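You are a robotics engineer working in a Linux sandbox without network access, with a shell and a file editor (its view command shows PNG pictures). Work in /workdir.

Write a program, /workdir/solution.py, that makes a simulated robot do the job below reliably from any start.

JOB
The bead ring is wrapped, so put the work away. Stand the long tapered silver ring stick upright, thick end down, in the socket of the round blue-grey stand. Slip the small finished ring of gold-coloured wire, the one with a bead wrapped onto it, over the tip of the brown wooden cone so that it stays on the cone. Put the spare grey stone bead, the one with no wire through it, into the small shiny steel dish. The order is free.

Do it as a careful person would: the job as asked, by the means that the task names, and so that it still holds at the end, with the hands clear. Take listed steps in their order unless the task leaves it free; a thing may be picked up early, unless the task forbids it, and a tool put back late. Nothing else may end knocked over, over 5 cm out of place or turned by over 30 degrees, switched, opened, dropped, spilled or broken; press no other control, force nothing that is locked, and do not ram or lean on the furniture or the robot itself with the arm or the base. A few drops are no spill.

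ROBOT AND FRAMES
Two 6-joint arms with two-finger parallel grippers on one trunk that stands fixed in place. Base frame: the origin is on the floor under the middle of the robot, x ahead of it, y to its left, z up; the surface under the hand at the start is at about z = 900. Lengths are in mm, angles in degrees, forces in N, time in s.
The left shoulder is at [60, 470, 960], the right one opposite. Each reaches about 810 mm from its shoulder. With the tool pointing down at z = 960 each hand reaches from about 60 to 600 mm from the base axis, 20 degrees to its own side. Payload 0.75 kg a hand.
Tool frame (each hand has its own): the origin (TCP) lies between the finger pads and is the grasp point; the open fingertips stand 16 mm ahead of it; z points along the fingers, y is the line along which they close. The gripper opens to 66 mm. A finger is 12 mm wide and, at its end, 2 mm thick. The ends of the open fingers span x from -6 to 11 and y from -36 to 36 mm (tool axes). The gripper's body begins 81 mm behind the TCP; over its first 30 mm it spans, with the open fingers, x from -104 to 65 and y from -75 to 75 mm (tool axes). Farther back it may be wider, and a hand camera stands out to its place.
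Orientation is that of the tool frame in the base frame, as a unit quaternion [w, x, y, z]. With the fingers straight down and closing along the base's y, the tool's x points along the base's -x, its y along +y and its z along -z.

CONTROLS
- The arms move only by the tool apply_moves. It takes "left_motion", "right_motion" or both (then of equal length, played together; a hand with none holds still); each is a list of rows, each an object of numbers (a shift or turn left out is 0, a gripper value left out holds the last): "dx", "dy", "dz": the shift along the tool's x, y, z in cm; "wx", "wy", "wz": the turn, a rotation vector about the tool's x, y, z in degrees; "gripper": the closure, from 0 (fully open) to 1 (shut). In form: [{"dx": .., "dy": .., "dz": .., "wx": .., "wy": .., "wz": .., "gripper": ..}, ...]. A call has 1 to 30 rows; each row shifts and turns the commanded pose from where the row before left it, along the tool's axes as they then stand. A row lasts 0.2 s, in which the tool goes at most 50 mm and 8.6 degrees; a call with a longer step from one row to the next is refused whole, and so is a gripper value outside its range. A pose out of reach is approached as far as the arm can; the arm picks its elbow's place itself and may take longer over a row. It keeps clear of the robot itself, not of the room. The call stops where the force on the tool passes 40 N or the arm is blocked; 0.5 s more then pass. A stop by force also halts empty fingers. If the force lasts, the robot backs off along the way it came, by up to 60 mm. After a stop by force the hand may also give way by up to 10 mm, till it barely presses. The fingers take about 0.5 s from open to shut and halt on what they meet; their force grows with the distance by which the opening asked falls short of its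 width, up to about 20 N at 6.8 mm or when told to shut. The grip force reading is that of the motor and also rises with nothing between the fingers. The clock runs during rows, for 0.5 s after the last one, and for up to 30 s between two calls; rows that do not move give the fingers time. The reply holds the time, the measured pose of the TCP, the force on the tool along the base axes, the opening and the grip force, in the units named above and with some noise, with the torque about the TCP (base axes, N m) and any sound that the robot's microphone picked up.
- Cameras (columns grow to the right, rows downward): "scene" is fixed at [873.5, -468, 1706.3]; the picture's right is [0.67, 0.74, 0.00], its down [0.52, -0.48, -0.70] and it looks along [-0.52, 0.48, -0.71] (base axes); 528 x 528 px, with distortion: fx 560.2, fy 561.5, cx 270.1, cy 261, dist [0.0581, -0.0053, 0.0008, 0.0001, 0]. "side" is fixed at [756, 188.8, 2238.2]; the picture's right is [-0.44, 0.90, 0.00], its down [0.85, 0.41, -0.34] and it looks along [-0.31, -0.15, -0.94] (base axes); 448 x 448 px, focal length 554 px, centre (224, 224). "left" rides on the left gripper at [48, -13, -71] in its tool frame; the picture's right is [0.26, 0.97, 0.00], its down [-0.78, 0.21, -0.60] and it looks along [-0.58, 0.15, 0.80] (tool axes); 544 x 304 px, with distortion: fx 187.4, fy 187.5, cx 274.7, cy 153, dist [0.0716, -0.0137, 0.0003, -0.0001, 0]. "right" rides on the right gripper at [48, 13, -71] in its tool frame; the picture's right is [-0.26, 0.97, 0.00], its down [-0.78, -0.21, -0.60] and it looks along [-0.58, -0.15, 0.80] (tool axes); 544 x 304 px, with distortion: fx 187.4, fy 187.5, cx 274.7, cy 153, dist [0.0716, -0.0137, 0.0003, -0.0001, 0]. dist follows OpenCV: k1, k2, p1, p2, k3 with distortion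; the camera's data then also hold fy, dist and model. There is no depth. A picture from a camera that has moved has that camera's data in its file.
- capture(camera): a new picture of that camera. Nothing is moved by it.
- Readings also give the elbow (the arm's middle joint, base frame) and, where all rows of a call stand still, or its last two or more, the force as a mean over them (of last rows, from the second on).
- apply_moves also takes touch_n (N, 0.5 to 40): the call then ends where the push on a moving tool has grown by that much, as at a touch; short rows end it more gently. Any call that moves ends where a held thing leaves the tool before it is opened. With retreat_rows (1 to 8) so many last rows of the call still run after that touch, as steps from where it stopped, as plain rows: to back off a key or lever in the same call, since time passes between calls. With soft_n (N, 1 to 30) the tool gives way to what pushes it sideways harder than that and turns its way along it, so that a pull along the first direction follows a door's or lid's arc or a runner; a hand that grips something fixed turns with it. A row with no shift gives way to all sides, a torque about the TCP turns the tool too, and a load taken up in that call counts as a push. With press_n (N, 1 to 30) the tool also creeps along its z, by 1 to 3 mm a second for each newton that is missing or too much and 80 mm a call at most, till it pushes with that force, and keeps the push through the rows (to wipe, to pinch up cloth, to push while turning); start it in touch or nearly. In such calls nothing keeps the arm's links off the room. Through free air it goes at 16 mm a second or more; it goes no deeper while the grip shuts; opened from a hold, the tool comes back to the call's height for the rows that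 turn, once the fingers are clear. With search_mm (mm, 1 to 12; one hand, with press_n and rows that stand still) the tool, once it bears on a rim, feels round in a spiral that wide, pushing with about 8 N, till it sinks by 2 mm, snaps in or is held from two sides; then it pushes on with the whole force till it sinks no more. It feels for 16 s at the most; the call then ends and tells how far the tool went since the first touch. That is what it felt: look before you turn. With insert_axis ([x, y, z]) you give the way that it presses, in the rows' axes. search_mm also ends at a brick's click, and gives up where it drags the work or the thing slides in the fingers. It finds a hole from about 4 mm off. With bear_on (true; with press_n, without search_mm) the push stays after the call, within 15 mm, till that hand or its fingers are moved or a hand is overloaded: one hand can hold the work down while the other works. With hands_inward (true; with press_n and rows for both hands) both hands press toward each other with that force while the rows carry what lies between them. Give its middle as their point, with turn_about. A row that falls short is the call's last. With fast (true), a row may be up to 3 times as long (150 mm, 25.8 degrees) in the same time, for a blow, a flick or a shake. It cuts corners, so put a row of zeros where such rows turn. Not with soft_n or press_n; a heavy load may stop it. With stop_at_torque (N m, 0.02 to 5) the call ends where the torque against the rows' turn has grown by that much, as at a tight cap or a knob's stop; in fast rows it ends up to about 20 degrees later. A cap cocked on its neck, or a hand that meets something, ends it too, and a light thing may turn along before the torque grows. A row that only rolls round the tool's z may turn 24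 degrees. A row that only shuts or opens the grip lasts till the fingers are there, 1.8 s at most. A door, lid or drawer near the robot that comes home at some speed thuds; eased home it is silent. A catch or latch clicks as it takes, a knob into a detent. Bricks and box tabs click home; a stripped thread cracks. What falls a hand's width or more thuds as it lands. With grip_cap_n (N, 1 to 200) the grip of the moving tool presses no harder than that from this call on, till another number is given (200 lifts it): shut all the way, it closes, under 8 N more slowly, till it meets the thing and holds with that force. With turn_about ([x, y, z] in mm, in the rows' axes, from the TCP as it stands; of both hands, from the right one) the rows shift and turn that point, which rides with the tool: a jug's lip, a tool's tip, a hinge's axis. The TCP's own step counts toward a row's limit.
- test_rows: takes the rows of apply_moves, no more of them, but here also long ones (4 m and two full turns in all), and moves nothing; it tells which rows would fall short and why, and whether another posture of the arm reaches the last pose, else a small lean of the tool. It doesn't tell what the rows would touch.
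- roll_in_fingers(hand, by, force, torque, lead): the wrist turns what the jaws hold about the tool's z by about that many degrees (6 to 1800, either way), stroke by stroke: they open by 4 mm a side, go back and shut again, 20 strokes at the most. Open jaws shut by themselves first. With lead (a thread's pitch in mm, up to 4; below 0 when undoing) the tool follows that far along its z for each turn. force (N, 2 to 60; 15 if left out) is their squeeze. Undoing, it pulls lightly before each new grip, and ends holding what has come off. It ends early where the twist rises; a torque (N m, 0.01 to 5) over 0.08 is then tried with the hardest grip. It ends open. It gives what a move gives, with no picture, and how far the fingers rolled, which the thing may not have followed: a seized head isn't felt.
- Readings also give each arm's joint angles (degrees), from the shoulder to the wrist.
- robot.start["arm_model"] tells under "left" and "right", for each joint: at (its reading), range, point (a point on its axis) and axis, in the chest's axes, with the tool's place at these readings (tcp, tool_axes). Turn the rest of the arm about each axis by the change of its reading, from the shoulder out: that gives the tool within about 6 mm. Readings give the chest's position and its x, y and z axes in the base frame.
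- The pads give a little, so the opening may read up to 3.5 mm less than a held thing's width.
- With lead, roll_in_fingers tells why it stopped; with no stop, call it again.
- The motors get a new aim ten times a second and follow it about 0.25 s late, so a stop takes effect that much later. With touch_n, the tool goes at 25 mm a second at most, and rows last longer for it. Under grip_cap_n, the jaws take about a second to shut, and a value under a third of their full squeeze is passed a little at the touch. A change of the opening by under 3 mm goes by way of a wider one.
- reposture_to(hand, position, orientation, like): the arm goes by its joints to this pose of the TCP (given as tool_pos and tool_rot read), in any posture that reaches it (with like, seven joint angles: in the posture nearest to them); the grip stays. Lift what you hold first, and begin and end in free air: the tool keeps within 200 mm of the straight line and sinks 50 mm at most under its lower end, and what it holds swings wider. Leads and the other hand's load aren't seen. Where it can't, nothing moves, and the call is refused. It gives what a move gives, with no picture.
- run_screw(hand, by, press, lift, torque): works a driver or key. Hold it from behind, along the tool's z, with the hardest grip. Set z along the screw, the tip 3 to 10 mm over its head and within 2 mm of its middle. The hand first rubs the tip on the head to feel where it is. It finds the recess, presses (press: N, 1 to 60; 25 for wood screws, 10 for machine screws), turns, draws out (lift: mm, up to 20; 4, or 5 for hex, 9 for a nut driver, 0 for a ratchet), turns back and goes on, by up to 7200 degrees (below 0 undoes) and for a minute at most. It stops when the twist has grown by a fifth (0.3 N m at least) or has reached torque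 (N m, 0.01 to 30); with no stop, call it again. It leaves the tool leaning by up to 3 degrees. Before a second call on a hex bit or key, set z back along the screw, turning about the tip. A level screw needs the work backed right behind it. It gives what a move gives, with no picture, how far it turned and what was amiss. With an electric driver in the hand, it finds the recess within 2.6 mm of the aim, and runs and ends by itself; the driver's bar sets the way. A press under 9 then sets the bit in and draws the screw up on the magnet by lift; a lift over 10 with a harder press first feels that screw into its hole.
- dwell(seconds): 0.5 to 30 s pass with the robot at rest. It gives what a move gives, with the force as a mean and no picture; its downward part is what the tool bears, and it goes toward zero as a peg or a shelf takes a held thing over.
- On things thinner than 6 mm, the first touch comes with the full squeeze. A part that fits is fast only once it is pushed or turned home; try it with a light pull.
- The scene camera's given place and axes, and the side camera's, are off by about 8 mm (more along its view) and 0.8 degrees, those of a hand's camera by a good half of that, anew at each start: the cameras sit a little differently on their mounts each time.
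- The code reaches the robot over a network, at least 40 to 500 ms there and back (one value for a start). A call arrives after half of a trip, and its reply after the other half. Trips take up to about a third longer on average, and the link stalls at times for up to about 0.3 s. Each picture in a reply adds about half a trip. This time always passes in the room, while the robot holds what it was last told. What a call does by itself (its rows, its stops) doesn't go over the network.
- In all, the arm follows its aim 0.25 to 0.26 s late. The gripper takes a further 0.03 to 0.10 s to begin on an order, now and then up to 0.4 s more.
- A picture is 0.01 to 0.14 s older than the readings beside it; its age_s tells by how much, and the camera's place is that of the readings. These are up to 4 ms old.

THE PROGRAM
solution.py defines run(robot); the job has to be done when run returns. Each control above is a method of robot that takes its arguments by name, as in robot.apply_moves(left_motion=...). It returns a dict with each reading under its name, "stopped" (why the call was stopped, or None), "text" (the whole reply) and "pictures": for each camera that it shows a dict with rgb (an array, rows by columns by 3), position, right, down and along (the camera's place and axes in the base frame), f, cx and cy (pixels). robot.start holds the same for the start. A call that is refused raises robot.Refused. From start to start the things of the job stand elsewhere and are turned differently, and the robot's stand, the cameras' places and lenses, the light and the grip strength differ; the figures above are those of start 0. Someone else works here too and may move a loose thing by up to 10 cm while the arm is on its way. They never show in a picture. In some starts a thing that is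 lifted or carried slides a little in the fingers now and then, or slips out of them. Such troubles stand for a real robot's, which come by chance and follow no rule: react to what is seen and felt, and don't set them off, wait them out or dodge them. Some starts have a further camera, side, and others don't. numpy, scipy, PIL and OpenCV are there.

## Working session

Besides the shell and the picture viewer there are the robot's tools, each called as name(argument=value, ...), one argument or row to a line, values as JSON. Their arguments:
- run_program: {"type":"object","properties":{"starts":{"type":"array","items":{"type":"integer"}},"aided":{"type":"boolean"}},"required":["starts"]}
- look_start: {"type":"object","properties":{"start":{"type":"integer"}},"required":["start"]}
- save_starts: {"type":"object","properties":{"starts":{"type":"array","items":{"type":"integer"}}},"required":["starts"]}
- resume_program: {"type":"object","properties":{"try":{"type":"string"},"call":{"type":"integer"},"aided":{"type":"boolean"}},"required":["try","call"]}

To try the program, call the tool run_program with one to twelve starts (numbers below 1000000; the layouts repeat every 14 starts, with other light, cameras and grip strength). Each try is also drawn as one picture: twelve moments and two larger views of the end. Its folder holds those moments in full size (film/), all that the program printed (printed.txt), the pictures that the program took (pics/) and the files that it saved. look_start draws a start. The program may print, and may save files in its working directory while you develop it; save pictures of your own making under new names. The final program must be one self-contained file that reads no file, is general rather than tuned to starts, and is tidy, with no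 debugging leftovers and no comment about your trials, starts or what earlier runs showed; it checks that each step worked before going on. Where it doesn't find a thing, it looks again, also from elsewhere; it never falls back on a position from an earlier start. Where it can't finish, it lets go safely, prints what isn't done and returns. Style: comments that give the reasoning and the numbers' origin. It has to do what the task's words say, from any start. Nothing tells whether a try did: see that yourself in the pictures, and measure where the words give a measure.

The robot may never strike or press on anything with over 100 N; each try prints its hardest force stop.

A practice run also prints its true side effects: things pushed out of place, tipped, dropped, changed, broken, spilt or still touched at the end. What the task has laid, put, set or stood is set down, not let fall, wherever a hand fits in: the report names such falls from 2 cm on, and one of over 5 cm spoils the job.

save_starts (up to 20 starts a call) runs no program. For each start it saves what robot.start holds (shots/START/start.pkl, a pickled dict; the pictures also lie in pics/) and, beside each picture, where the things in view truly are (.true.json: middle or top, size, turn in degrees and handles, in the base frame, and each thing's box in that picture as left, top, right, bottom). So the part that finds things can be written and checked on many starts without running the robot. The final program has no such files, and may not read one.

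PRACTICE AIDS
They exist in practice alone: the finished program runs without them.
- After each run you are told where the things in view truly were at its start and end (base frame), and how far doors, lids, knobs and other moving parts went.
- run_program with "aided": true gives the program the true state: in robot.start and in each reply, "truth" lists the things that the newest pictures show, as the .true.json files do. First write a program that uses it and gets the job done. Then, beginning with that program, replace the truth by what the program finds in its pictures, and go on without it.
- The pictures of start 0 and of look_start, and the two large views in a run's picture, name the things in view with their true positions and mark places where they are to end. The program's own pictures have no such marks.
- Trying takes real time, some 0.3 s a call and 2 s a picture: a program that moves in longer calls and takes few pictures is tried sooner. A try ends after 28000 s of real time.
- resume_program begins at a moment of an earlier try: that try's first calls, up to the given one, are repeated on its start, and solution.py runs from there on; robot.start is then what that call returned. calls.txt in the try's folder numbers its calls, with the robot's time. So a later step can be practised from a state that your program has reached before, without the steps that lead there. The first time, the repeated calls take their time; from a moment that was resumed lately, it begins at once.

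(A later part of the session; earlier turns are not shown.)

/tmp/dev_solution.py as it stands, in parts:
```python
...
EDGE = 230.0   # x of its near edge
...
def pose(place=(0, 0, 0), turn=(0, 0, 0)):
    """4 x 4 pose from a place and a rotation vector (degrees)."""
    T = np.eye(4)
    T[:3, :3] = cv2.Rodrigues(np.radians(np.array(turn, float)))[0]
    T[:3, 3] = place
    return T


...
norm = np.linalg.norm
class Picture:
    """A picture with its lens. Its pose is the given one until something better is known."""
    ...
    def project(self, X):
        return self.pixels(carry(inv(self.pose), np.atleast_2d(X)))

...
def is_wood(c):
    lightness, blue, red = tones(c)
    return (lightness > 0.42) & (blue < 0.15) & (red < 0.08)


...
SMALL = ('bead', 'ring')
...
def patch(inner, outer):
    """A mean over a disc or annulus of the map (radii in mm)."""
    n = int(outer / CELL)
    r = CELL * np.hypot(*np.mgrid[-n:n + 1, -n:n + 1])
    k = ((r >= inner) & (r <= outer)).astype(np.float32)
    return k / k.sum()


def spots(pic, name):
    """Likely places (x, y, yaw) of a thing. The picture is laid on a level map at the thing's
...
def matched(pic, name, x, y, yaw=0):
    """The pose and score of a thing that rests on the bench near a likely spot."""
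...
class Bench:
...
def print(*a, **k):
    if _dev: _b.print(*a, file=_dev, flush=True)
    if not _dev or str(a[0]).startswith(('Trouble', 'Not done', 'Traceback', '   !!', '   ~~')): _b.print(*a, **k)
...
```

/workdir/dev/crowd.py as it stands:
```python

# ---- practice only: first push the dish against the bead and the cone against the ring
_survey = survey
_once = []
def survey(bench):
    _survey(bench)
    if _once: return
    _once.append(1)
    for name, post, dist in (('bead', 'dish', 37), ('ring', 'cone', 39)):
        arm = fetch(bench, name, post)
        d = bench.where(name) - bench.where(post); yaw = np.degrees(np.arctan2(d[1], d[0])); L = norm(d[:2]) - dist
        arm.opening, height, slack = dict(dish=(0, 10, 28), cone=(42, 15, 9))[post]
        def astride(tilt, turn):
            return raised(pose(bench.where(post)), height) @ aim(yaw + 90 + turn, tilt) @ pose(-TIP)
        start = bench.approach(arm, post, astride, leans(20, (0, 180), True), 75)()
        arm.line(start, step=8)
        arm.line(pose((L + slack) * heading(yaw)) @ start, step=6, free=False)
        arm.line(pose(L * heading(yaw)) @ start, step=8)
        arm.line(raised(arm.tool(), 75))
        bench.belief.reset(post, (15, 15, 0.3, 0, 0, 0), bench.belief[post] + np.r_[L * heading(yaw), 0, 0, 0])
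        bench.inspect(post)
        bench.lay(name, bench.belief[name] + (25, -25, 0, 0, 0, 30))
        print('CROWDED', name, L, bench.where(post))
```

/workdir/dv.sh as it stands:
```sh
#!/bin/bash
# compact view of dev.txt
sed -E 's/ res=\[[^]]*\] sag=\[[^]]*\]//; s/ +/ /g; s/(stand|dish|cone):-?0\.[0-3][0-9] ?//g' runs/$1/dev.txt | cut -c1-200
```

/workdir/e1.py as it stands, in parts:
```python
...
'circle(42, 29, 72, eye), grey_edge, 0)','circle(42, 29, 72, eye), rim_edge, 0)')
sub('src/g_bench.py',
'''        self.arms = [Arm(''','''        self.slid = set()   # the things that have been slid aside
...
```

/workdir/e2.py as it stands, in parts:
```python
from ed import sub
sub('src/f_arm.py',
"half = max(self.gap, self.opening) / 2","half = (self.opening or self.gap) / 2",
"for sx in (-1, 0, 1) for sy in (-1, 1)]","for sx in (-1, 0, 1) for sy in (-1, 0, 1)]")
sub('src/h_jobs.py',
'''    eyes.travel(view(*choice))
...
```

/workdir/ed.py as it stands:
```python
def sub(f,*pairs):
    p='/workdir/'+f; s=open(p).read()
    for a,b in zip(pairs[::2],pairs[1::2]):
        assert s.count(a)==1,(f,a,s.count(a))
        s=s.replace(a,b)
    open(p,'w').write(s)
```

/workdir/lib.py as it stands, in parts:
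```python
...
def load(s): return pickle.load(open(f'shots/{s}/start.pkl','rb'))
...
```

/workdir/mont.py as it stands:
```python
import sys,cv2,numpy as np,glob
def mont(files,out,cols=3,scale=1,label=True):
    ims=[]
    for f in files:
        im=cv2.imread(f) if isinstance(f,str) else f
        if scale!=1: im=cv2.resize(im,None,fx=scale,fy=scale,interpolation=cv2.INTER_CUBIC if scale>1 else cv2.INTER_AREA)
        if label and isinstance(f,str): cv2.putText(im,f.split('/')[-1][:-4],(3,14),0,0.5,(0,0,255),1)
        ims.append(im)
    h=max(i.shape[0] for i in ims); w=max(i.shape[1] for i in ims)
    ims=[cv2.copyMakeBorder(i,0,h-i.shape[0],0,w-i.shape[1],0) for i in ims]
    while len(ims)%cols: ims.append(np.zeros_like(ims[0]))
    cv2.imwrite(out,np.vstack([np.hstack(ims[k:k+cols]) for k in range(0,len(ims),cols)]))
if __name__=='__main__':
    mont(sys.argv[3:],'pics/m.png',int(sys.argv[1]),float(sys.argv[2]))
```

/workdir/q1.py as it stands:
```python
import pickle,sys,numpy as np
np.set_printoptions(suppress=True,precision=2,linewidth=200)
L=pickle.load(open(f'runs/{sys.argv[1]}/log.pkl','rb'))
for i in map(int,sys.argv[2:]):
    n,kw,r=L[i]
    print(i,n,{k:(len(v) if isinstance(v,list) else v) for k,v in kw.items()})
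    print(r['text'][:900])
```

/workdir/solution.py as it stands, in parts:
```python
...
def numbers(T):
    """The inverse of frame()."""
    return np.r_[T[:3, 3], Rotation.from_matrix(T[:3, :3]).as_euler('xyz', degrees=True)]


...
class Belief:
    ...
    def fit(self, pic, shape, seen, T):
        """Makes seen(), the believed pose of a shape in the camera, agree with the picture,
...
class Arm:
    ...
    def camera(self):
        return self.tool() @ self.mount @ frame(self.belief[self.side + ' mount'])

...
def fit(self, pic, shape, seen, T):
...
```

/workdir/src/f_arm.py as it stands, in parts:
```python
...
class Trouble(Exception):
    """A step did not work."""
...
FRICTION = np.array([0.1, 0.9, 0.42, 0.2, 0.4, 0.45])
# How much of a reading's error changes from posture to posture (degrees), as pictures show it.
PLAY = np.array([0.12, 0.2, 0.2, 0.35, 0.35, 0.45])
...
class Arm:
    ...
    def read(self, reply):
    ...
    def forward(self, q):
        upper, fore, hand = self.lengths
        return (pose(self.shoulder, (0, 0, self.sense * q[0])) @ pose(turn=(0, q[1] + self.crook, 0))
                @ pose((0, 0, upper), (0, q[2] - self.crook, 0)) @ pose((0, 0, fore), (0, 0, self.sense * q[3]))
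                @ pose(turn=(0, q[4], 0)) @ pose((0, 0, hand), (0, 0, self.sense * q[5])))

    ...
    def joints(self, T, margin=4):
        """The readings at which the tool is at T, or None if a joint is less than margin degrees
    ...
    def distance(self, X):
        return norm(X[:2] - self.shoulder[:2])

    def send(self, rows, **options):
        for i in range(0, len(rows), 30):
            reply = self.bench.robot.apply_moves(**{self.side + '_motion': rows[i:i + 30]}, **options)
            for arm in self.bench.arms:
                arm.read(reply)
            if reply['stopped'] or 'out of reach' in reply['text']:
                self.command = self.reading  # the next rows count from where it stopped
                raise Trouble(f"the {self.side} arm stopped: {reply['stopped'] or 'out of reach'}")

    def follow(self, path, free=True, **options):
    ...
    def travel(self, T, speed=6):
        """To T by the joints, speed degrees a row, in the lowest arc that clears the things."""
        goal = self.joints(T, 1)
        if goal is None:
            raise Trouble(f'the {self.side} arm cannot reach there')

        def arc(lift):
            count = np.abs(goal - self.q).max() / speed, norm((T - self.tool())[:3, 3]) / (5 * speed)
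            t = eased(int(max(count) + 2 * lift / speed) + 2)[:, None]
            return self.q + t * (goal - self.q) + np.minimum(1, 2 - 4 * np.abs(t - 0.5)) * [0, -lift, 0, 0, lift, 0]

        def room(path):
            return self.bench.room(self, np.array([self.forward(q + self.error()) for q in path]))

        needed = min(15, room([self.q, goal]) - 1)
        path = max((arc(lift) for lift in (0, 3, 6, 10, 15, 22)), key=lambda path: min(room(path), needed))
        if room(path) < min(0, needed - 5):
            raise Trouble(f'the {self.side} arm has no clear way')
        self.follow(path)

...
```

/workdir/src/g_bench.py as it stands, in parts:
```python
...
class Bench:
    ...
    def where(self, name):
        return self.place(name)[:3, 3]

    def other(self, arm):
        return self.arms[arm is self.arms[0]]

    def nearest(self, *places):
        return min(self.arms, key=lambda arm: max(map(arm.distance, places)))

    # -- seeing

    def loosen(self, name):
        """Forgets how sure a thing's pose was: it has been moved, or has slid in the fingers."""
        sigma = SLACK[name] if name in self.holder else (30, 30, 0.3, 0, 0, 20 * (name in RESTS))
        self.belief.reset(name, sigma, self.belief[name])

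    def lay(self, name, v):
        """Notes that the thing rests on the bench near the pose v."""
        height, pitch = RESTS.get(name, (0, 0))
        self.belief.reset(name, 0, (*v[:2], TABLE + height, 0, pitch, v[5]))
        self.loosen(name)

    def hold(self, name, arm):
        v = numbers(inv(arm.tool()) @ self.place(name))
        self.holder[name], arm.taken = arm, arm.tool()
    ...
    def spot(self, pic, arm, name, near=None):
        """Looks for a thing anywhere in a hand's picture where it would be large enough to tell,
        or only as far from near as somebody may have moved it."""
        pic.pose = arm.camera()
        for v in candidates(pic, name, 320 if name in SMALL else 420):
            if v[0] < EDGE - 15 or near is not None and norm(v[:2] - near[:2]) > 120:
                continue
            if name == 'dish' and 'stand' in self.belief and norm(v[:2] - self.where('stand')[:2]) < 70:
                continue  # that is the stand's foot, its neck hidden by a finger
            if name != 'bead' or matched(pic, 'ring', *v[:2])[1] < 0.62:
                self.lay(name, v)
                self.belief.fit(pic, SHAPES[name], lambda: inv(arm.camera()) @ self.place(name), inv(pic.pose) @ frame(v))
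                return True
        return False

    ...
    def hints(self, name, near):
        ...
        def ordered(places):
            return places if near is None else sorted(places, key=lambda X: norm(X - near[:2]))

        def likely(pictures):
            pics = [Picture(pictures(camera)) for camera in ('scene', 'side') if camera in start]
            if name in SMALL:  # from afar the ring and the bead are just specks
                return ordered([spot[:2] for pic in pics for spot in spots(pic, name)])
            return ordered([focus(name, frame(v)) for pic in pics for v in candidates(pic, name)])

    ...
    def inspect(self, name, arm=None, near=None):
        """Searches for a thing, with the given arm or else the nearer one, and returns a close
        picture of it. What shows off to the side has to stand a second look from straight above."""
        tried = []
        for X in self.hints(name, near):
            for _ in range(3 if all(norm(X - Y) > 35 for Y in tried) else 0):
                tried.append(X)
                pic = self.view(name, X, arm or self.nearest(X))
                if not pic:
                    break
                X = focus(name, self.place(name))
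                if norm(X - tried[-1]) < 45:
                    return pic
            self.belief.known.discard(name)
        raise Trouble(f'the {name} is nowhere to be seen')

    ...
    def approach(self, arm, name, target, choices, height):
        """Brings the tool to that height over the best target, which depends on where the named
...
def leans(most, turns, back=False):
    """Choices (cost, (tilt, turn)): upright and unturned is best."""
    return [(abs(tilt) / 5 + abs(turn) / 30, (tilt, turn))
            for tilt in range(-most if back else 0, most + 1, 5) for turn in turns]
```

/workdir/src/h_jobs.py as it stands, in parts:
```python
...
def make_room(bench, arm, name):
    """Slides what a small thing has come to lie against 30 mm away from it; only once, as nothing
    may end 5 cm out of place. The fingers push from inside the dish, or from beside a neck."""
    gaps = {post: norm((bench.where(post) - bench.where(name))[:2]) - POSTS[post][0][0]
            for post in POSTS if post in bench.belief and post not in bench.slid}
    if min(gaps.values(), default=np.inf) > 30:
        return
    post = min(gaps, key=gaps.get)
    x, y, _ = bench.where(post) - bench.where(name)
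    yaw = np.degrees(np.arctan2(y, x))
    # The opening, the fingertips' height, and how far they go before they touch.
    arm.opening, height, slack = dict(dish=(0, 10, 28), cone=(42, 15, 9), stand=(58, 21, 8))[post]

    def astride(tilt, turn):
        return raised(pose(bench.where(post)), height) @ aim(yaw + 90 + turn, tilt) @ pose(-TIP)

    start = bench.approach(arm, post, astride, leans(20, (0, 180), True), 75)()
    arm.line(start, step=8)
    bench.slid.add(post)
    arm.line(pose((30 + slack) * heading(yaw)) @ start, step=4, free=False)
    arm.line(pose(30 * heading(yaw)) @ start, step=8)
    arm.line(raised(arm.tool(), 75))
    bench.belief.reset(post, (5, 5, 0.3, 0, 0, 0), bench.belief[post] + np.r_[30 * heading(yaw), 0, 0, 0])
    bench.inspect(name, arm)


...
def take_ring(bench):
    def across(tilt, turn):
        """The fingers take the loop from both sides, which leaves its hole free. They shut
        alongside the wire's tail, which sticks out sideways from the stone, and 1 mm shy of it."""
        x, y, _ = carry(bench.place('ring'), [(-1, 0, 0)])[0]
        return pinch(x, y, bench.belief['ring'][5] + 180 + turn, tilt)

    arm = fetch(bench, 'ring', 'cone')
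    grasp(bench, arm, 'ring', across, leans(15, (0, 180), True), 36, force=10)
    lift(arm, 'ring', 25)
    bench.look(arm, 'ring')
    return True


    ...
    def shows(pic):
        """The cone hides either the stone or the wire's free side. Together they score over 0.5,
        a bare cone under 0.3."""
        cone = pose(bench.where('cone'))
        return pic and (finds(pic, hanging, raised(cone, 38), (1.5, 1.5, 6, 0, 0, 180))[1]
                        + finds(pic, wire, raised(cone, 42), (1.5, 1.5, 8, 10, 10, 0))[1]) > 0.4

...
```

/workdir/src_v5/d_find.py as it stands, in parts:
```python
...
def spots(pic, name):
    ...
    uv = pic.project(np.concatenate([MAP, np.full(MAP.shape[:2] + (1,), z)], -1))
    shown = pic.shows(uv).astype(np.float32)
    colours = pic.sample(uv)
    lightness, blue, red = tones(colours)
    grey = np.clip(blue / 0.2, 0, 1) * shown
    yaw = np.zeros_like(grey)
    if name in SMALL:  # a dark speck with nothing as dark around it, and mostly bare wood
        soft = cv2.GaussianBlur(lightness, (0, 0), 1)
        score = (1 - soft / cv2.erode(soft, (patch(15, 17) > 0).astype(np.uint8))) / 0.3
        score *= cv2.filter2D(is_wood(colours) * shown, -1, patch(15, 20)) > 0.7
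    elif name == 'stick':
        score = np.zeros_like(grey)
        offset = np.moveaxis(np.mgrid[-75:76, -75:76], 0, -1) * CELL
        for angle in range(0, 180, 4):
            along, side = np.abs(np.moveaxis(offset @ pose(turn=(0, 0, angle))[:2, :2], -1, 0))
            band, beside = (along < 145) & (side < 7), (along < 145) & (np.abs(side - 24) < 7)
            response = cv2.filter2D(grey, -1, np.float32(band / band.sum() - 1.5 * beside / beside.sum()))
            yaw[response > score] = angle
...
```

```bash
cd /workdir; timeout 100 python3 mont.py 2 0.75 runs/017_start50/o039.jpg runs/017_start50/o048.jpg runs/017_start52/o066.jpg runs/017_start52/o069.jpg; timeout 100 python3 q1.py 017_start52 360 361 363 | grep -E "^3|right_joint|reach|right_tool_pos"; ./dv.sh 017_start54 | grep -B8 -A2 "Trouble" | cut -c1-150 | head -40
```

```text
360 apply_moves {'right_motion': 12}
right_tool_pos: [330.1, 6.7, 1019.6]
right_joint angles: [60.9, 17.4, 0.0, 120.2, 1.5, -51.4, 1.0]
361 apply_moves {'right_motion': 27}
right_tool_pos: [459.5, -116.5, 1025.9]
right_joint angles: [41.4, 5.6, 0.0, 111.9, -11.0, -1.2, 13.7]
right hand out of reach, approached as far as the arm can: row 9 (row 9: the arm can't take that pose from this posture; short by 20.0 mm and 4.0 degrees)
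363 apply_moves {'right_motion': 9}
right_tool_pos: [444.6, -131.2, 1053.0]
right_joint angles: [41.4, -0.3, 0.0, 114.8, -12.8, 0.0, 15.3]
right hand out of reach, approached as far as the arm can: row 3 (row 3: the arm can't take that pose from this posture; short by 8.0 mm and 0.0 degrees)
102 l t=325 travel<view to=[ 547. 468. 1030.] err=[ 1.2 -5.8 -4.7] f=[6. 0. 4.] gap=65.9
 LOOK 103 l ('ring',) MISS 0.3s
104 l t=330 travel<park to=[ 300. 470. 1150.] err=[-1.6 4.7 0.4] f=[2. 1. 0.] gap=65.9
105 r t=334 travel<view to=[ 449. -381. 1030.] err=[-0.9 4. -0.5] f=[2. 2. 2.] gap=65.9
 LOOK 106 r ('ring',) MISS 0.7s dish:0.95 [m0 d1.1 n56 r0.37]
107 r t=339 travel<park to=[ 300. -470. 1150.] err=[-0.5 0.3 0.5] f=[ 4. -0. 3.] gap=65.9
108 l t=345 travel<view to=[ 690. 193. 1030.] err=[ -5. -12.3 -0.6] f=[-16. 8. -6.] gap=65.9
 LOOK 109 l ('ring',) ok 0.8s ring*:0.55 [m0 d2.1 n41 r0.38]
Trouble: the left arm cannot get at the ring
110 l t=349 line<recover to=[ 653. 195. 1065.] err=[ -1.2 -4.9 -10.1] f=[ 5. -2. -0.] gap=36.2
111 l t=354 travel<view to=[ 322. 160. 1030.] err=[ 0.1 -0.7 5.4] f=[ 3. -5. 1.] gap=65.9
--
 LOOK 123 r ('stand',) ok 1.1s stand:0.77 [m1 d1.7 n80 r0.44] 
124 r t=401 travel<view to=[ 511. -178. 1031.] err=[-0.6 0.6 -1.3] f=[-20. -12. -12.] gap=65.9
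 LOOK 125 r ('stick',) ok 0.5s lying_stick:0.85 [m0 d0.3 n81 r0.61]
126 r t=405 travel<view to=[ 419. -352. 1030.] err=[ 1.9 -0.3 -3. ] f=[10. 2. 3.] gap=65.9
 LOOK 127 r ('dish',) ok 0.4s dish:0.98 [m0 d0.4 n72 r0.30]
128 r t=410 travel<park to=[ 300. -470. 1150.] err=[-3. -1. 2.7] f=[-3. 3. -6.] gap=65.9
129 l t=416 travel<view to=[ 685. 187. 1030.] err=[-3.5 -7.5 -0.4] f=[-0. -0. 1.] gap=65.9
 LOOK 130 l ('ring',) ok 0.5s ring:0.79 [m2 d40.1 n44 r0.45]
Trouble: the left arm cannot get at the ring
131 l t=419 line<recover to=[ 649. 195. 1063.] err=[ 0.5 -1.7 -12.2] f=[14. -6. 3.] gap=35.7
132 l t=424 travel<view to=[ 323. 160. 1030.] err=[-1.1 0.2 5.1] f=[-4. 4. -6.] gap=66.3
```

View /workdir/pics/m.png

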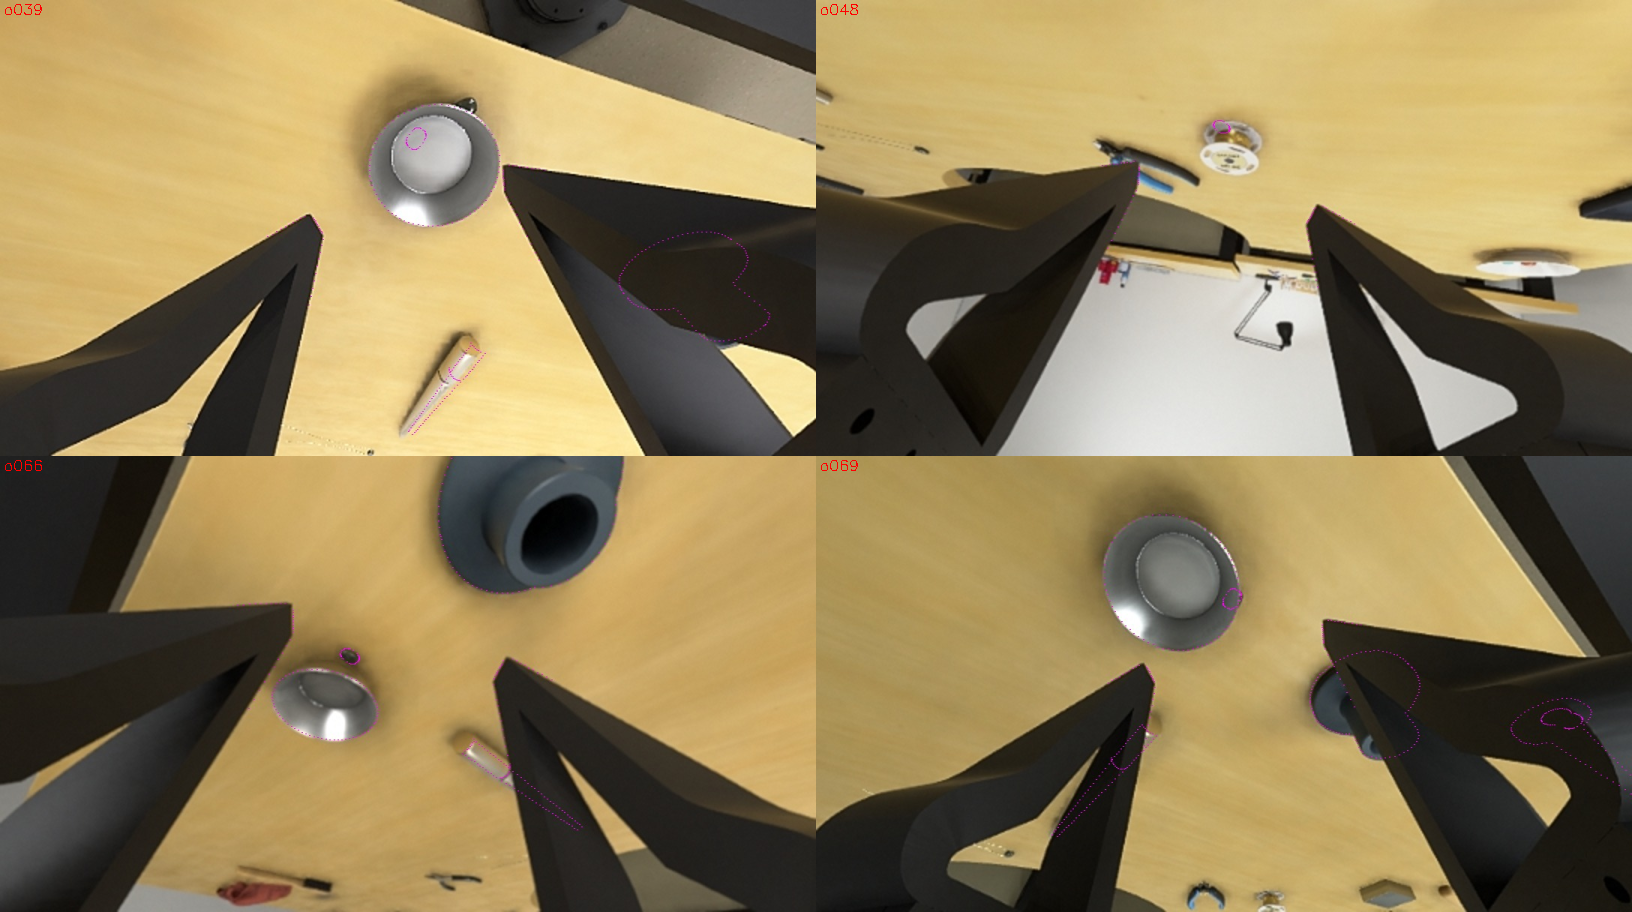

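```bash
cd /workdir; cat > t43.py <<'E'
import pickle,numpy as np,cv2,glob,sys,os,json
src=''.join(open(f).read() for f in sorted(glob.glob('src/[a-z]_*.py')))
exec(src)
np.set_printoptions(suppress=True,precision=1,linewidth=200)
res=[]
for d in sorted(glob.glob('runs/01[4567]_start*')):
    L=pickle.load(open(d+'/log.pkl','rb'))
    class R: start=L[0][2]
    b=Bench(R()); cmd={a.side:a.reading for a in b.arms}
    for i,(n,kw,r) in enumerate(L[1:],1):
        if n!='apply_moves': continue
        for a in b.arms:
            rows=kw.get(a.side+'_motion')
            if not rows: continue
            Q=[]
            for row in rows:
                s=np.array([row.get(k,0) for k in('dx','dy','dz','wx','wy','wz')])
                for f in (.5,1):
                    q=a.joints(cmd[a.side]@pose(f*10*s[:3],f*s[3:]),-0.01)
                    Q.append(q if q is not None else np.full(6,np.nan))
                cmd[a.side]=cmd[a.side]@pose(10*s[:3],s[3:])
            Q=np.array(Q); a.read(r); bad='out of reach' in r['text']
            if r['stopped'] or bad: cmd[a.side]=a.reading
            if np.nanmin(Q[:,4])<0<np.nanmax(Q[:,4]):
                k=np.nanargmin(np.abs(Q[:,4])); res.append((abs(Q[k,4]),d[5:],i,bad,k/2+.5,Q[max(k-2,0):k+3,4],Q[max(k-2,0):k+3,3]))
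print(len(res))
for r in sorted(res,key=lambda r:r[0])[:25]: print('%.2f'%r[0],*r[1:])
print()
for r in res:
    if r[3]: print('%.2f'%r[0],*r[1:])
seen=set()
for f in glob.glob('shots/*/pics/*scene*.true.json'):
    t=json.load(open(f)); t=t['things'] if isinstance(t,dict) else t
    for x in t:
        if x['name']=='threaded bead': seen.add(tuple(x['centre']))
print(seen)
E
timeout 500 python3 t43.py
```

```text
73
0.01 016_start42 112 False 1.0 [-0.4  0.   1.   2.1] [ 0.5 -7.5 -2.8 -2.8]
0.03 016_start49 87 False 26.5 [ 4.4  2.3  0.  -2.3 -4.5] [-6.7 -6.8 -7.8 -7.1 -7.2]
0.04 015_start36 81 False 25.5 [ 4.2  2.1  0.  -2.1 -4.4] [-5.9 -6.1 -2.6 -6.3 -6.5]
0.06 016_start42 89 False 26.5 [ 4.2  2.2  0.1 -2.1 -4.3] [ -9.6  -9.6 -16.1 -10.  -10.1]
0.12 014_start25 94 False 29.5 [ 4.5  2.1 -0.1 -2.4] [-8.4 -8.5 -7.2 -8.7]
0.15 015_start39 110 False 9.0 [-8.9 -4.5 -0.1  4.4  8.9] [-2.3 -2.4 -2.3 -2.2 -2.3]
0.19 014_start15 107 False 10.0 [-9.1 -4.6 -0.2  4.4  8.9] [-2.1 -2.3 -2.1 -1.9 -2.1]
0.19 014_start26 87 False 27.5 [ 4.2  2.  -0.2 -2.4 -4.6] [-2.9 -3.  -3.3 -3.3 -3.4]
0.20 016_start46 82 False 29.0 [ 4.5  2.1 -0.2 -2.4 -4.7] [-4.7 -4.9 -4.9 -4.9 -5.1]
0.22 016_start48 86 False 26.0 [ 4.   1.9 -0.2 -2.5 -4.8] [-1.4 -1.6 -1.7 -1.8 -1.9]
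0.24 017_start52 364 False 0.5 [-0.2 -0.3  1.8] [-12.1 -12.3 -11.6]
0.25 017_start52 363 True 3.0 [-1.1 -0.6  0.3  0.4  0.7] [-19.8 -30.1  83.4  45.1  30.4]
0.27 015_start28 90 False 26.5 [ 4.4  2.4  0.3 -1.9 -4.1] [-10.3 -10.3 -12.  -10.7 -10.8]
0.27 017_start52 361 True 8.5 [-9.1 -4.7 -0.3  4.2  8.8] [1.6 1.6 1.1 1.6 1.6]
0.28 016_start40 168 False 27.0 [ 4.5  2.4  0.3 -2.  -4.2] [-2.  -2.1 -2.2 -2.3 -2.4]
0.30 014_start27 86 False 29.0 [ 4.4  2.  -0.3 -2.5 -4.8] [-5.  -5.2 -5.2 -5.3 -5.4]
0.31 015_start31 81 False 26.5 [ 3.8  1.8 -0.3 -2.4 -4.7] [1.1 0.9 0.2 0.7 0.5]
0.32 017_start50 190 False 26.0 [ 4.3  2.3  0.3 -1.8 -4. ] [-5.8 -5.9 -6.1 -6.3 -6.3]
0.32 015_start29 83 False 27.0 [ 4.   1.8 -0.3 -2.6 -4.9] [-8.7 -8.7 -8.9 -9.1 -9.2]
0.33 015_start30 81 False 26.0 [ 3.8  1.8 -0.3 -2.6 -4.9] [-7.3 -7.5 -7.6 -7.7 -7.8]
0.33 015_start38 147 False 8.5 [-9.2 -4.8 -0.3  4.2  8.9] [0.7 0.7 0.4 0.7 0.7]
0.34 016_start42 111 True 10.5 [-9.2 -4.9 -0.3  4.1  8.7] [-1.4 -1.2 -5.1 -1.1 -0.9]
0.35 015_start34 116 False 10.0 [-9.1 -4.7 -0.3  4.2  8.7] [5.  4.9 5.  5.1 5. ]
0.36 015_start34 90 False 26.0 [ 3.8  1.7 -0.4 -2.7 -5. ] [-0.4 -0.6 -0.6 -0.7 -0.9]
0.42 014_start16 84 False 26.0 [ 3.7  1.7 -0.4 -2.7 -5. ] [-7.2 -7.4 -7.5 -7.6 -7.7]

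0.34 016_start42 111 True 10.5 [-9.2 -4.9 -0.3  4.1  8.7] [-1.4 -1.2 -5.1 -1.1 -0.9]
0.27 017_start52 361 True 8.5 [-9.1 -4.7 -0.3  4.2  8.8] [1.6 1.6 1.1 1.6 1.6]
0.25 017_start52 363 True 3.0 [-1.1 -0.6  0.3  0.4  0.7] [-19.8 -30.1  83.4  45.1  30.4]
set()
```

```bash
cd /workdir; cat > t44.py <<'E'
import pickle,numpy as np,glob
seen={}
for d in sorted(glob.glob('runs/01[56]_start*'))[:16]:
    L=pickle.load(open(d+'/log.pkl','rb'))
    for n,kw,r in L:
        t=r.get('truth') or []; t=t['things'] if isinstance(t,dict) else t
        for x in t:
            c=x.get('centre')
            if c and c[2]>890 and c[2]<1000: seen.setdefault(x['name'],{}).setdefault(d,c)
for k,v in seen.items():
    c=np.array(list(v.values())); dd=np.minimum(np.hypot(c[:,0]-60,c[:,1]-470),np.hypot(c[:,0]-60,c[:,1]+470))
    print(k,len(c),'x',c[:,0].min(),c[:,0].max(),'y',c[:,1].min(),c[:,1].max(),'d',dd.min().round(),dd.max().round())
E
timeout 300 python3 t44.py
```

```text
stone bead 16 x 255.0 466.0 y -406.0 -69.0 d 234.0 501.0
weighing dish 16 x 300.0 473.0 y -393.0 -153.0 d 285.0 508.0
wrapped bead ring 16 x 245.0 386.0 y 14.0 301.0 d 275.0 507.0
ring cone 16 x 416.0 481.0 y -12.0 323.0 d 389.0 622.0
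ring stick 16 x 645.0 645.0 y -211.0 39.0 d 640.0 727.0
ring stick stand 16 x 360.0 360.0 y -70.0 180.0 d 417.0 541.0
bench brush 10 x 641.0 641.0 y -762.0 -512.0 d 583.0 650.0
brass wire spool 15 x 802.0 802.0 y 220.0 470.0 d 742.0 783.0
steel bench block 16 x 630.0 630.0 y 350.0 600.0 d 570.0 585.0
threaded bead 16 x 897.0 897.0 y -244.0 6.0 d 867.0 957.0
brass wire 16 x 874.0 875.0 y -331.0 -80.0 d 826.0 904.0
chain-nose pliers handle 9 x 884.0 884.0 y -502.0 -251.0 d 824.0 853.0
wire nippers handle 15 x 855.0 855.0 y 126.0 376.0 d 801.0 866.0
wire tail 16 x 221.0 407.0 y -13.0 326.0 d 250.0 519.0
rawhide mallet 15 x 563.0 563.0 y 541.0 791.0 d 508.0 597.0
green ring box lid 5 x 720.0 720.0 y 490.0 740.0 d 660.0 713.0
ring box 6 x 720.0 720.0 y 490.0 740.0 d 660.0 713.0
wire nippers 9 x 875.0 875.0 y 95.0 345.0 d 825.0 897.0
chain-nose pliers 4 x 884.0 885.0 y -492.0 -292.0 d 824.0 844.0
polishing cloth 2 x 644.0 644.0 y -856.0 -656.0 d 613.0 700.0
```

```bash
cd /workdir; cat > e3.py <<'E'
from ed import sub
sub('src/f_arm.py',
'''            if reply['stopped'] or 'out of reach' in reply['text']:
                self.command = self.reading  # the next rows count from where it stopped
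''','''            if reply['stopped'] or 'out of reach' in reply['text']:
                # The next rows count from the measured pose, or from the last one that was in reach.
                self.command = self.reading if reply['stopped'] else self.forward(self.q + self.sag)
''',
'''            raise Trouble(f'the {self.side} arm cannot reach there')
''','''            raise Trouble(f'the {self.side} arm cannot reach there')
        if goal[4] * self.q[4] < 0:  # the wrist passes through straight, which it can't do fast
            speed = 4
''')
sub('src/g_bench.py',
'''    # -- seeing
''','''    def worth_a_look(self, name, X):
        """Leaning by 30 degrees, a hand picks a small thing up at most 690 mm from its shoulder."""
        return X[0] > EDGE - 15 and (name not in SMALL or self.nearest(X).distance(X) < 690)

    def apart(self, name, X):
        return norm(self.where(name)[:2] - X[:2]) if name in self.belief else np.inf

    # -- seeing
''',
"if v[0] < EDGE - 15 or near is","if not self.worth_a_look(name, v) or near is",
"if name == 'dish' and 'stand' in self.belief and norm(v[:2] - self.where('stand')[:2]) < 70:",
"if name == 'dish' and self.apart('stand', v) < 70:",
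"return ordered([spot[:2] for pic in pics for spot in spots(pic, name)])",
"return ordered([X[:2] for pic in pics for X in spots(pic, name) if self.worth_a_look(name, X)])",
'''has to stand a second look from straight above."""''',
'''has to stand a second look from straight above,
        unless the dish's rim hangs over it."""''',
"if norm(X - tried[-1]) < 45:","if norm(X - tried[-1]) < 45 or name in SMALL and 30 < self.apart('dish', X) < 50:")
sub('src/h_jobs.py',
'''    gaps = {post: norm((bench.where(post) - bench.where(name))[:2]) - POSTS[post][0][0]
            for post in POSTS if post in bench.belief and post not in bench.slid}
''','''    gaps = {post: bench.apart(post, bench.where(name)) - POSTS[post][0][0] for post in POSTS if post not in bench.slid}
''',
"across, leans(15, (0, 180), True), 36","across, leans(30, (0, 180), True), 36")
sub('dev/crowd.py',"        start = bench.approach(arm, post, astride, leans(20, (0, 180), True), 75)()\n",
"        try: start = bench.approach(arm, post, astride, leans(20, (0, 180), True), 75)()\n        except Trouble: continue\n")
E
python3 e3.py; ./dv.sh 017_start54 | awk '/^ 9[1-9] |LOOK 9/{print}' | cut -c1-160; timeout 100 python3 co.py 017_start54 4 170 20 400 170 $(./dv.sh 017_start54 | awk '/LOOK (9[0-9]|10[0-1]) l \(.ring/{print $2}')
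```

```text
 91 r t=293 travel<view to=[ 419. -353. 1030.] err=[-0.5 -0.3 -1. ] f=[5. 0. 0.] gap=65.9
 LOOK 92 r ('dish',) ok 0.4s dish:0.95 [m0 d0.8 n72 r0.41]
 93 r t=298 travel<park to=[ 300. -470. 1150.] err=[-3.6 -0.8 2.2] f=[-2. 1. -6.] gap=65.9
 94 l t=303 travel<view to=[ 319. 111. 1030.] err=[-2.7 -3.7 4.3] f=[ 1. -3. 2.] gap=65.9
 LOOK 95 l ('ring',) MISS 1.6s stand:0.70 [m0 d0.3 n78 r0.24] cone:0.77 [m1 d0.3 n57 r0.37] ring:0.67 [NO d0.0 n0 r-1.00] [NO d0.0 n0 r-1.00]
 96 l t=309 travel<park to=[ 300. 470. 1150.] err=[-1.5 4.5 -0.9] f=[ 5. -0. 6.] gap=65.9
 99 r t=316 travel<view to=[ 525. -205. 1031.] err=[ 2.5 1.6 -0.6] f=[15. 7. 8.] gap=65.9
```

View /workdir/pics/m.png

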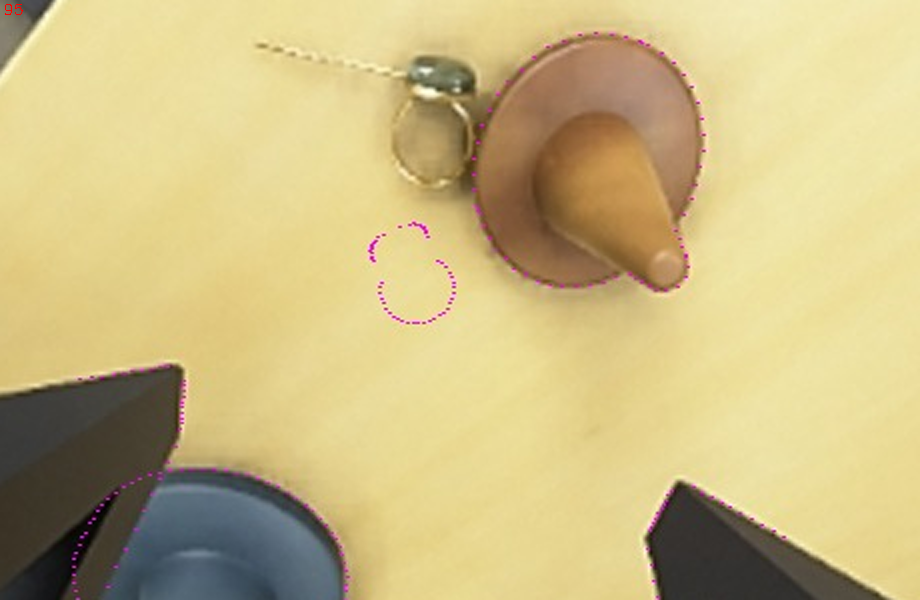

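```bash
cd /workdir; cat > t45.py <<'E'
import pickle,numpy as np,cv2,glob,sys,os
src=''.join(open(f).read() for f in sorted(glob.glob('src/[a-z]_*.py')))
np.set_printoptions(suppress=True,precision=2,linewidth=200)
def true_of(rep):
    t=rep['truth']; return {x['name']:np.array(x['centre']) for x in (t['things'] if isinstance(t,dict) else t) if 'centre' in x}
cases=[]
for s in (50,52,54):
    L=pickle.load(open(f'runs/017_start{s}/log.pkl','rb')); last={}
    for i,(n,kw,r) in enumerate(L):
        if n!='capture': continue
        last.update(true_of(r))
        if kw['camera'] not in('left','right'): continue
        for name,tn,post in(('bead','stone bead','weighing dish'),('ring','wrapped bead ring','ring cone')):
            if tn in true_of(r) and post in last and 25<np.linalg.norm((last[tn]-last[post])[:2])<48 and last[tn][2]<910:
                cases.append((s,i,name,last[tn],r['pictures'][kw['camera']]))
print(len(cases))
old="score = (1 - soft / cv2.erode(soft, (patch(15, 17) > 0).astype(np.uint8))) / 0.3"
V={'old':src,'w.5':src.replace('patch(15, 20)) > 0.7','patch(15, 20)) > 0.5'),
 'hat':src.replace('patch(15, 20)) > 0.7','patch(15, 20)) > 0.5').replace(old,"score = (1 - soft / cv2.morphologyEx(soft, cv2.MORPH_CLOSE, (patch(0, 9) > 0).astype(np.uint8))) / 0.6")}
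for k,s_ in V.items():
    exec(s_); out=[];N=0
    for s,i,name,X,data in cases:
        pic=Picture(data)
        if norm(pic.pose[:3,3]-X)>320 or not pic.shows(pic.project(X))[0]: continue
        sp=spots(pic,name); N+=len(sp)
        near=[(j,p) for j,p in enumerate(sp) if norm(p[:2]-X[:2])<32]
        best=max([(round(float(matched(pic,name,*p)[1]),2),j) for j,p in near],default=None)
        out.append(f'{s}:{i}{name[0]}={best}')
    print(k,N,*out)
E
timeout 550 python3 t45.py
```

```text
347
old 129 50:25b=None 50:36r=(0.65, 0) 50:39b=None 50:44r=(0.67, 0) 50:52b=None 50:55r=(0.66, 0) 50:60r=(0.65, 0) 50:64b=None 50:71b=None 50:74r=(0.65, 0) 50:79r=(0.77, 0) 50:83b=None 50:90b=None 50:93r=(0.68, 0) 50:98r=(0.79, 0) 50:102b=None 50:109b=None 50:112r=(0.63, 0) 50:117r=(0.83, 0) 50:121b=None 50:128b=None 50:131r=(0.67, 0) 50:134r=(0.77, 0) 52:25b=None 52:29b=None 52:41r=(0.83, 0) 52:44b=None 52:52r=None 52:54r=(0.74, 1) 52:59b=None 52:61b=None 52:63b=None 52:66b=(0.83, 0) 52:69b=None 52:71b=None 52:74b=(0.71, 0) 52:77b=None 52:79b=None 52:81b=None 52:84b=(0.85, 0) 52:87b=None 52:98b=None 52:104b=(0.63, 0) 52:107b=None 52:136r=(0.78, 0) 52:172b=None 52:175r=(0.83, 0) 52:177b=None 52:184b=None 52:202b=None 52:205r=(0.81, 0) 52:207b=None 52:214b=None 52:226b=None 52:229r=(0.83, 1) 52:231b=None 52:238b=None 52:252b=None 52:255r=(0.85, 0) 52:257b=None 52:264b=None 52:275b=None 52:278r=(0.81, 1) 52:280r=(0.78, 0) 52:308b=None 54:26b=None 54:37r=None 54:40b=None 54:59b=(0.73, 1) 54:95r=None 54:112r=None 54:115r=None 54:118r=None 54:123r=None 54:133r=None 54:136r=None 54:139r=None 54:144r=None 54:193r=None 54:195r=(0.59, 1) 54:197r=None 54:199r=None
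w.5 174 50:25b=(0.45, 0) 50:36r=(0.65, 1) 50:39b=(0.51, 0) 50:44r=(0.67, 0) 50:52b=None 50:55r=(0.66, 1) 50:60r=(0.65, 0) 50:64b=None 50:71b=None 50:74r=(0.65, 0) 50:79r=(0.77, 0) 50:83b=None 50:90b=None 50:93r=(0.68, 0) 50:98r=(0.79, 0) 50:102b=(0.46, 0) 50:109b=(0.45, 0) 50:112r=(0.63, 1) 50:117r=(0.83, 0) 50:121b=None 50:128b=(0.46, 0) 50:131r=(0.67, 1) 50:134r=(0.77, 0) 52:25b=None 52:29b=None 52:41r=(0.83, 0) 52:44b=None 52:52r=(0.75, 0) 52:54r=(0.74, 1) 52:59b=None 52:61b=None 52:63b=None 52:66b=(0.83, 0) 52:69b=None 52:71b=None 52:74b=(0.71, 0) 52:77b=None 52:79b=None 52:81b=None 52:84b=(0.85, 0) 52:87b=None 52:98b=None 52:104b=(0.57, 0) 52:107b=None 52:136r=(0.78, 0) 52:172b=None 52:175r=(0.83, 0) 52:177b=None 52:184b=None 52:202b=None 52:205r=(0.81, 0) 52:207b=None 52:214b=None 52:226b=None 52:229r=(0.83, 1) 52:231b=None 52:238b=None 52:252b=None 52:255r=(0.85, 0) 52:257b=None 52:264b=None 52:275b=None 52:278r=(0.81, 1) 52:280r=(0.78, 0) 52:308b=None 54:26b=None 54:37r=None 54:40b=None 54:59b=(0.73, 0) 54:95r=None 54:112r=None 54:115r=(0.15, 2) 54:118r=None 54:123r=None 54:133r=(0.63, 2) 54:136r=(0.18, 1) 54:139r=None 54:144r=None 54:193r=None 54:195r=(0.59, 1) 54:197r=None 54:199r=None
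hat 490 50:25b=None 50:36r=None 50:39b=(0.51, 2) 50:44r=(0.67, 2) 50:52b=None 50:55r=None 50:60r=(0.65, 1) 50:64b=None 50:71b=None 50:74r=None 50:79r=(0.77, 0) 50:83b=(0.45, 5) 50:90b=(0.44, 5) 50:93r=None 50:98r=(0.79, 0) 50:102b=None 50:109b=None 50:112r=None 50:117r=(0.83, 0) 50:121b=None 50:128b=(0.46, 4) 50:131r=(0.67, 5) 50:134r=(0.79, 4) 52:25b=None 52:29b=None 52:41r=(0.83, 2) 52:44b=None 52:52r=(0.79, 2) 52:54r=(0.74, 3) 52:59b=None 52:61b=None 52:63b=None 52:66b=(0.83, 2) 52:69b=None 52:71b=None 52:74b=(0.71, 1) 52:77b=None 52:79b=None 52:81b=None 52:84b=(0.85, 2) 52:87b=None 52:98b=(0.75, 2) 52:104b=(0.57, 2) 52:107b=None 52:136r=(0.78, 1) 52:172b=(0.58, 1) 52:175r=(0.83, 4) 52:177b=(0.55, 2) 52:184b=(0.31, 5) 52:202b=(0.32, 5) 52:205r=(0.82, 4) 52:207b=(0.57, 2) 52:214b=(0.34, 4) 52:226b=(0.57, 0) 52:229r=(0.83, 3) 52:231b=(0.5, 2) 52:238b=(0.32, 5) 52:252b=None 52:255r=(0.85, 3) 52:257b=(0.61, 2) 52:264b=(0.32, 5) 52:275b=(0.58, 0) 52:278r=(0.82, 2) 52:280r=(0.79, 2) 52:308b=(0.5, 2) 54:26b=None 54:37r=(0.69, 5) 54:40b=None 54:59b=(0.73, 0) 54:95r=(0.4, 4) 54:112r=(0.78, 5) 54:115r=(0.35, 3) 54:118r=None 54:123r=None 54:133r=None 54:136r=(0.39, 3) 54:139r=(0.73, 5) 54:144r=None 54:193r=None 54:195r=(0.59, 2) 54:197r=(0.72, 5) 54:199r=(0.76, 4)
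```

```bash
cd /workdir; python3 - <<'E'
s=open('t45.py').read()
a=s.index("V={"); b=s.index("for k,s_")
s=s[:a]+'''new=src.replace("soft = cv2.GaussianBlur(lightness, (0, 0), 1)","cone = cv2.dilate(cv2.erode(np.uint8(red > 0.07), np.ones((3, 3))), np.ones((5, 5))) > 0\\n        soft = cv2.GaussianBlur(np.where(cone, 1, lightness), (0, 0), 1)").replace("is_wood(colours) * shown","(is_wood(colours) | cone) * shown")
V={'paint':new, 'paint.6':new.replace('patch(15, 20)) > 0.7','patch(15, 20)) > 0.6')}
cases=[c for c in cases if c[2]=='ring']
'''+s[b:]
open('t46.py','w').write(s)
E
timeout 550 python3 t46.py
```

```text
347
paint 117 50:36r=(0.66, 0) 50:44r=(0.67, 0) 50:55r=(0.66, 0) 50:60r=(0.65, 0) 50:74r=(0.65, 0) 50:79r=(0.77, 0) 50:93r=(0.67, 0) 50:98r=(0.79, 0) 50:112r=(0.64, 0) 50:117r=(0.83, 0) 50:131r=(0.67, 0) 50:134r=(0.74, 0) 52:41r=(0.83, 0) 52:52r=None 52:54r=(0.69, 3) 52:136r=(0.78, 0) 52:175r=(0.83, 1) 52:205r=(0.81, 1) 52:229r=(0.83, 2) 52:255r=(0.85, 1) 52:278r=(0.81, 2) 52:280r=(0.79, 0) 54:37r=(0.69, 0) 54:95r=(0.69, 0) 54:112r=(0.78, 0) 54:115r=(0.45, 0) 54:118r=(0.77, 0) 54:123r=None 54:133r=(0.63, 0) 54:136r=(0.48, 1) 54:139r=(0.73, 0) 54:144r=None 54:193r=(0.56, 0) 54:195r=(0.59, 0) 54:197r=(0.61, 0) 54:199r=(0.76, 0)
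paint.6 119 50:36r=(0.66, 0) 50:44r=(0.67, 0) 50:55r=(0.66, 0) 50:60r=(0.65, 0) 50:74r=(0.65, 0) 50:79r=(0.77, 0) 50:93r=(0.67, 0) 50:98r=(0.79, 0) 50:112r=(0.64, 0) 50:117r=(0.83, 0) 50:131r=(0.67, 1) 50:134r=(0.74, 0) 52:41r=(0.83, 0) 52:52r=(0.75, 1) 52:54r=(0.69, 3) 52:136r=(0.78, 0) 52:175r=(0.83, 1) 52:205r=(0.81, 1) 52:229r=(0.83, 2) 52:255r=(0.85, 1) 52:278r=(0.81, 2) 52:280r=(0.79, 0) 54:37r=(0.69, 0) 54:95r=(0.69, 0) 54:112r=(0.78, 0) 54:115r=(0.45, 0) 54:118r=(0.77, 0) 54:123r=None 54:133r=(0.63, 0) 54:136r=(0.48, 1) 54:139r=(0.73, 0) 54:144r=None 54:193r=(0.78, 0) 54:195r=(0.59, 0) 54:197r=(0.61, 0) 54:199r=(0.76, 0)
```

```bash
cd /workdir; cat > e4.py <<'E'
from ed import sub
sub('src/d_find.py',
'''        soft = cv2.GaussianBlur(lightness, (0, 0), 1)
''','''        cone = cv2.dilate(cv2.erode(np.uint8(red > 0.07), np.ones((3, 3))), np.ones((5, 5))) > 0  # counts as wood
        soft = cv2.GaussianBlur(np.where(cone, 1, lightness), (0, 0), 1)
''',
"cv2.filter2D(is_wood(colours) * shown, -1, patch(15, 20)) > 0.7","cv2.filter2D((is_wood(colours) | cone) * shown, -1, patch(15, 20)) > 0.6")
sub('src/g_bench.py',
'''        self.loosen(name)
        return self.belief.fit(pic, shape, seen, T)

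    def spot''','''        if held:
            self.loosen(name)
        else:
            self.lay(name, numbers(arm.camera() @ T))
        return self.belief.fit(pic, shape, seen, T)

    def spot''')
E
python3 e4.py; cat > t47.py <<'E'
import pickle,numpy as np,cv2,glob,sys,os
np.set_printoptions(suppress=True,precision=2,linewidth=200)
def true_of(rep):
    t=rep['truth']; return {x['name']:np.array(x['centre']) for x in (t['things'] if isinstance(t,dict) else t) if 'centre' in x}
S=[(d[-2:],pickle.load(open(d+'/log.pkl','rb'))[0][2]) for d in sorted(glob.glob('runs/01[456]_start*'))]
for v in ('src_v5','src'):
    exec(''.join(open(f).read() for f in sorted(glob.glob(v+'/[a-z]_*.py'))))
    miss=[];N=0
    for s,st in S:
        tr=true_of(st); sp=[p for c in('scene','side') if c in st['pictures'] for p in spots(Picture(st['pictures'][c]),'bead')]
        N+=len([p for p in sp if min(np.hypot(p[0]-60,p[1]-470),np.hypot(p[0]-60,p[1]+470))<690 and p[0]>215])
        for n in('stone bead','wrapped bead ring'):
            if n in tr and min([norm(p[:2]-tr[n][:2]) for p in sp],default=99)>45: miss.append((s,n))
    print(v,N,len(S),miss)
E
timeout 500 python3 t47.py; ./build.sh dev; cat dev/crowd.py >> solution.py; python3 -m py_compile solution.py
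```

```text
src_v5 194 32 []
src 263 32 []
1533 solution.py
```

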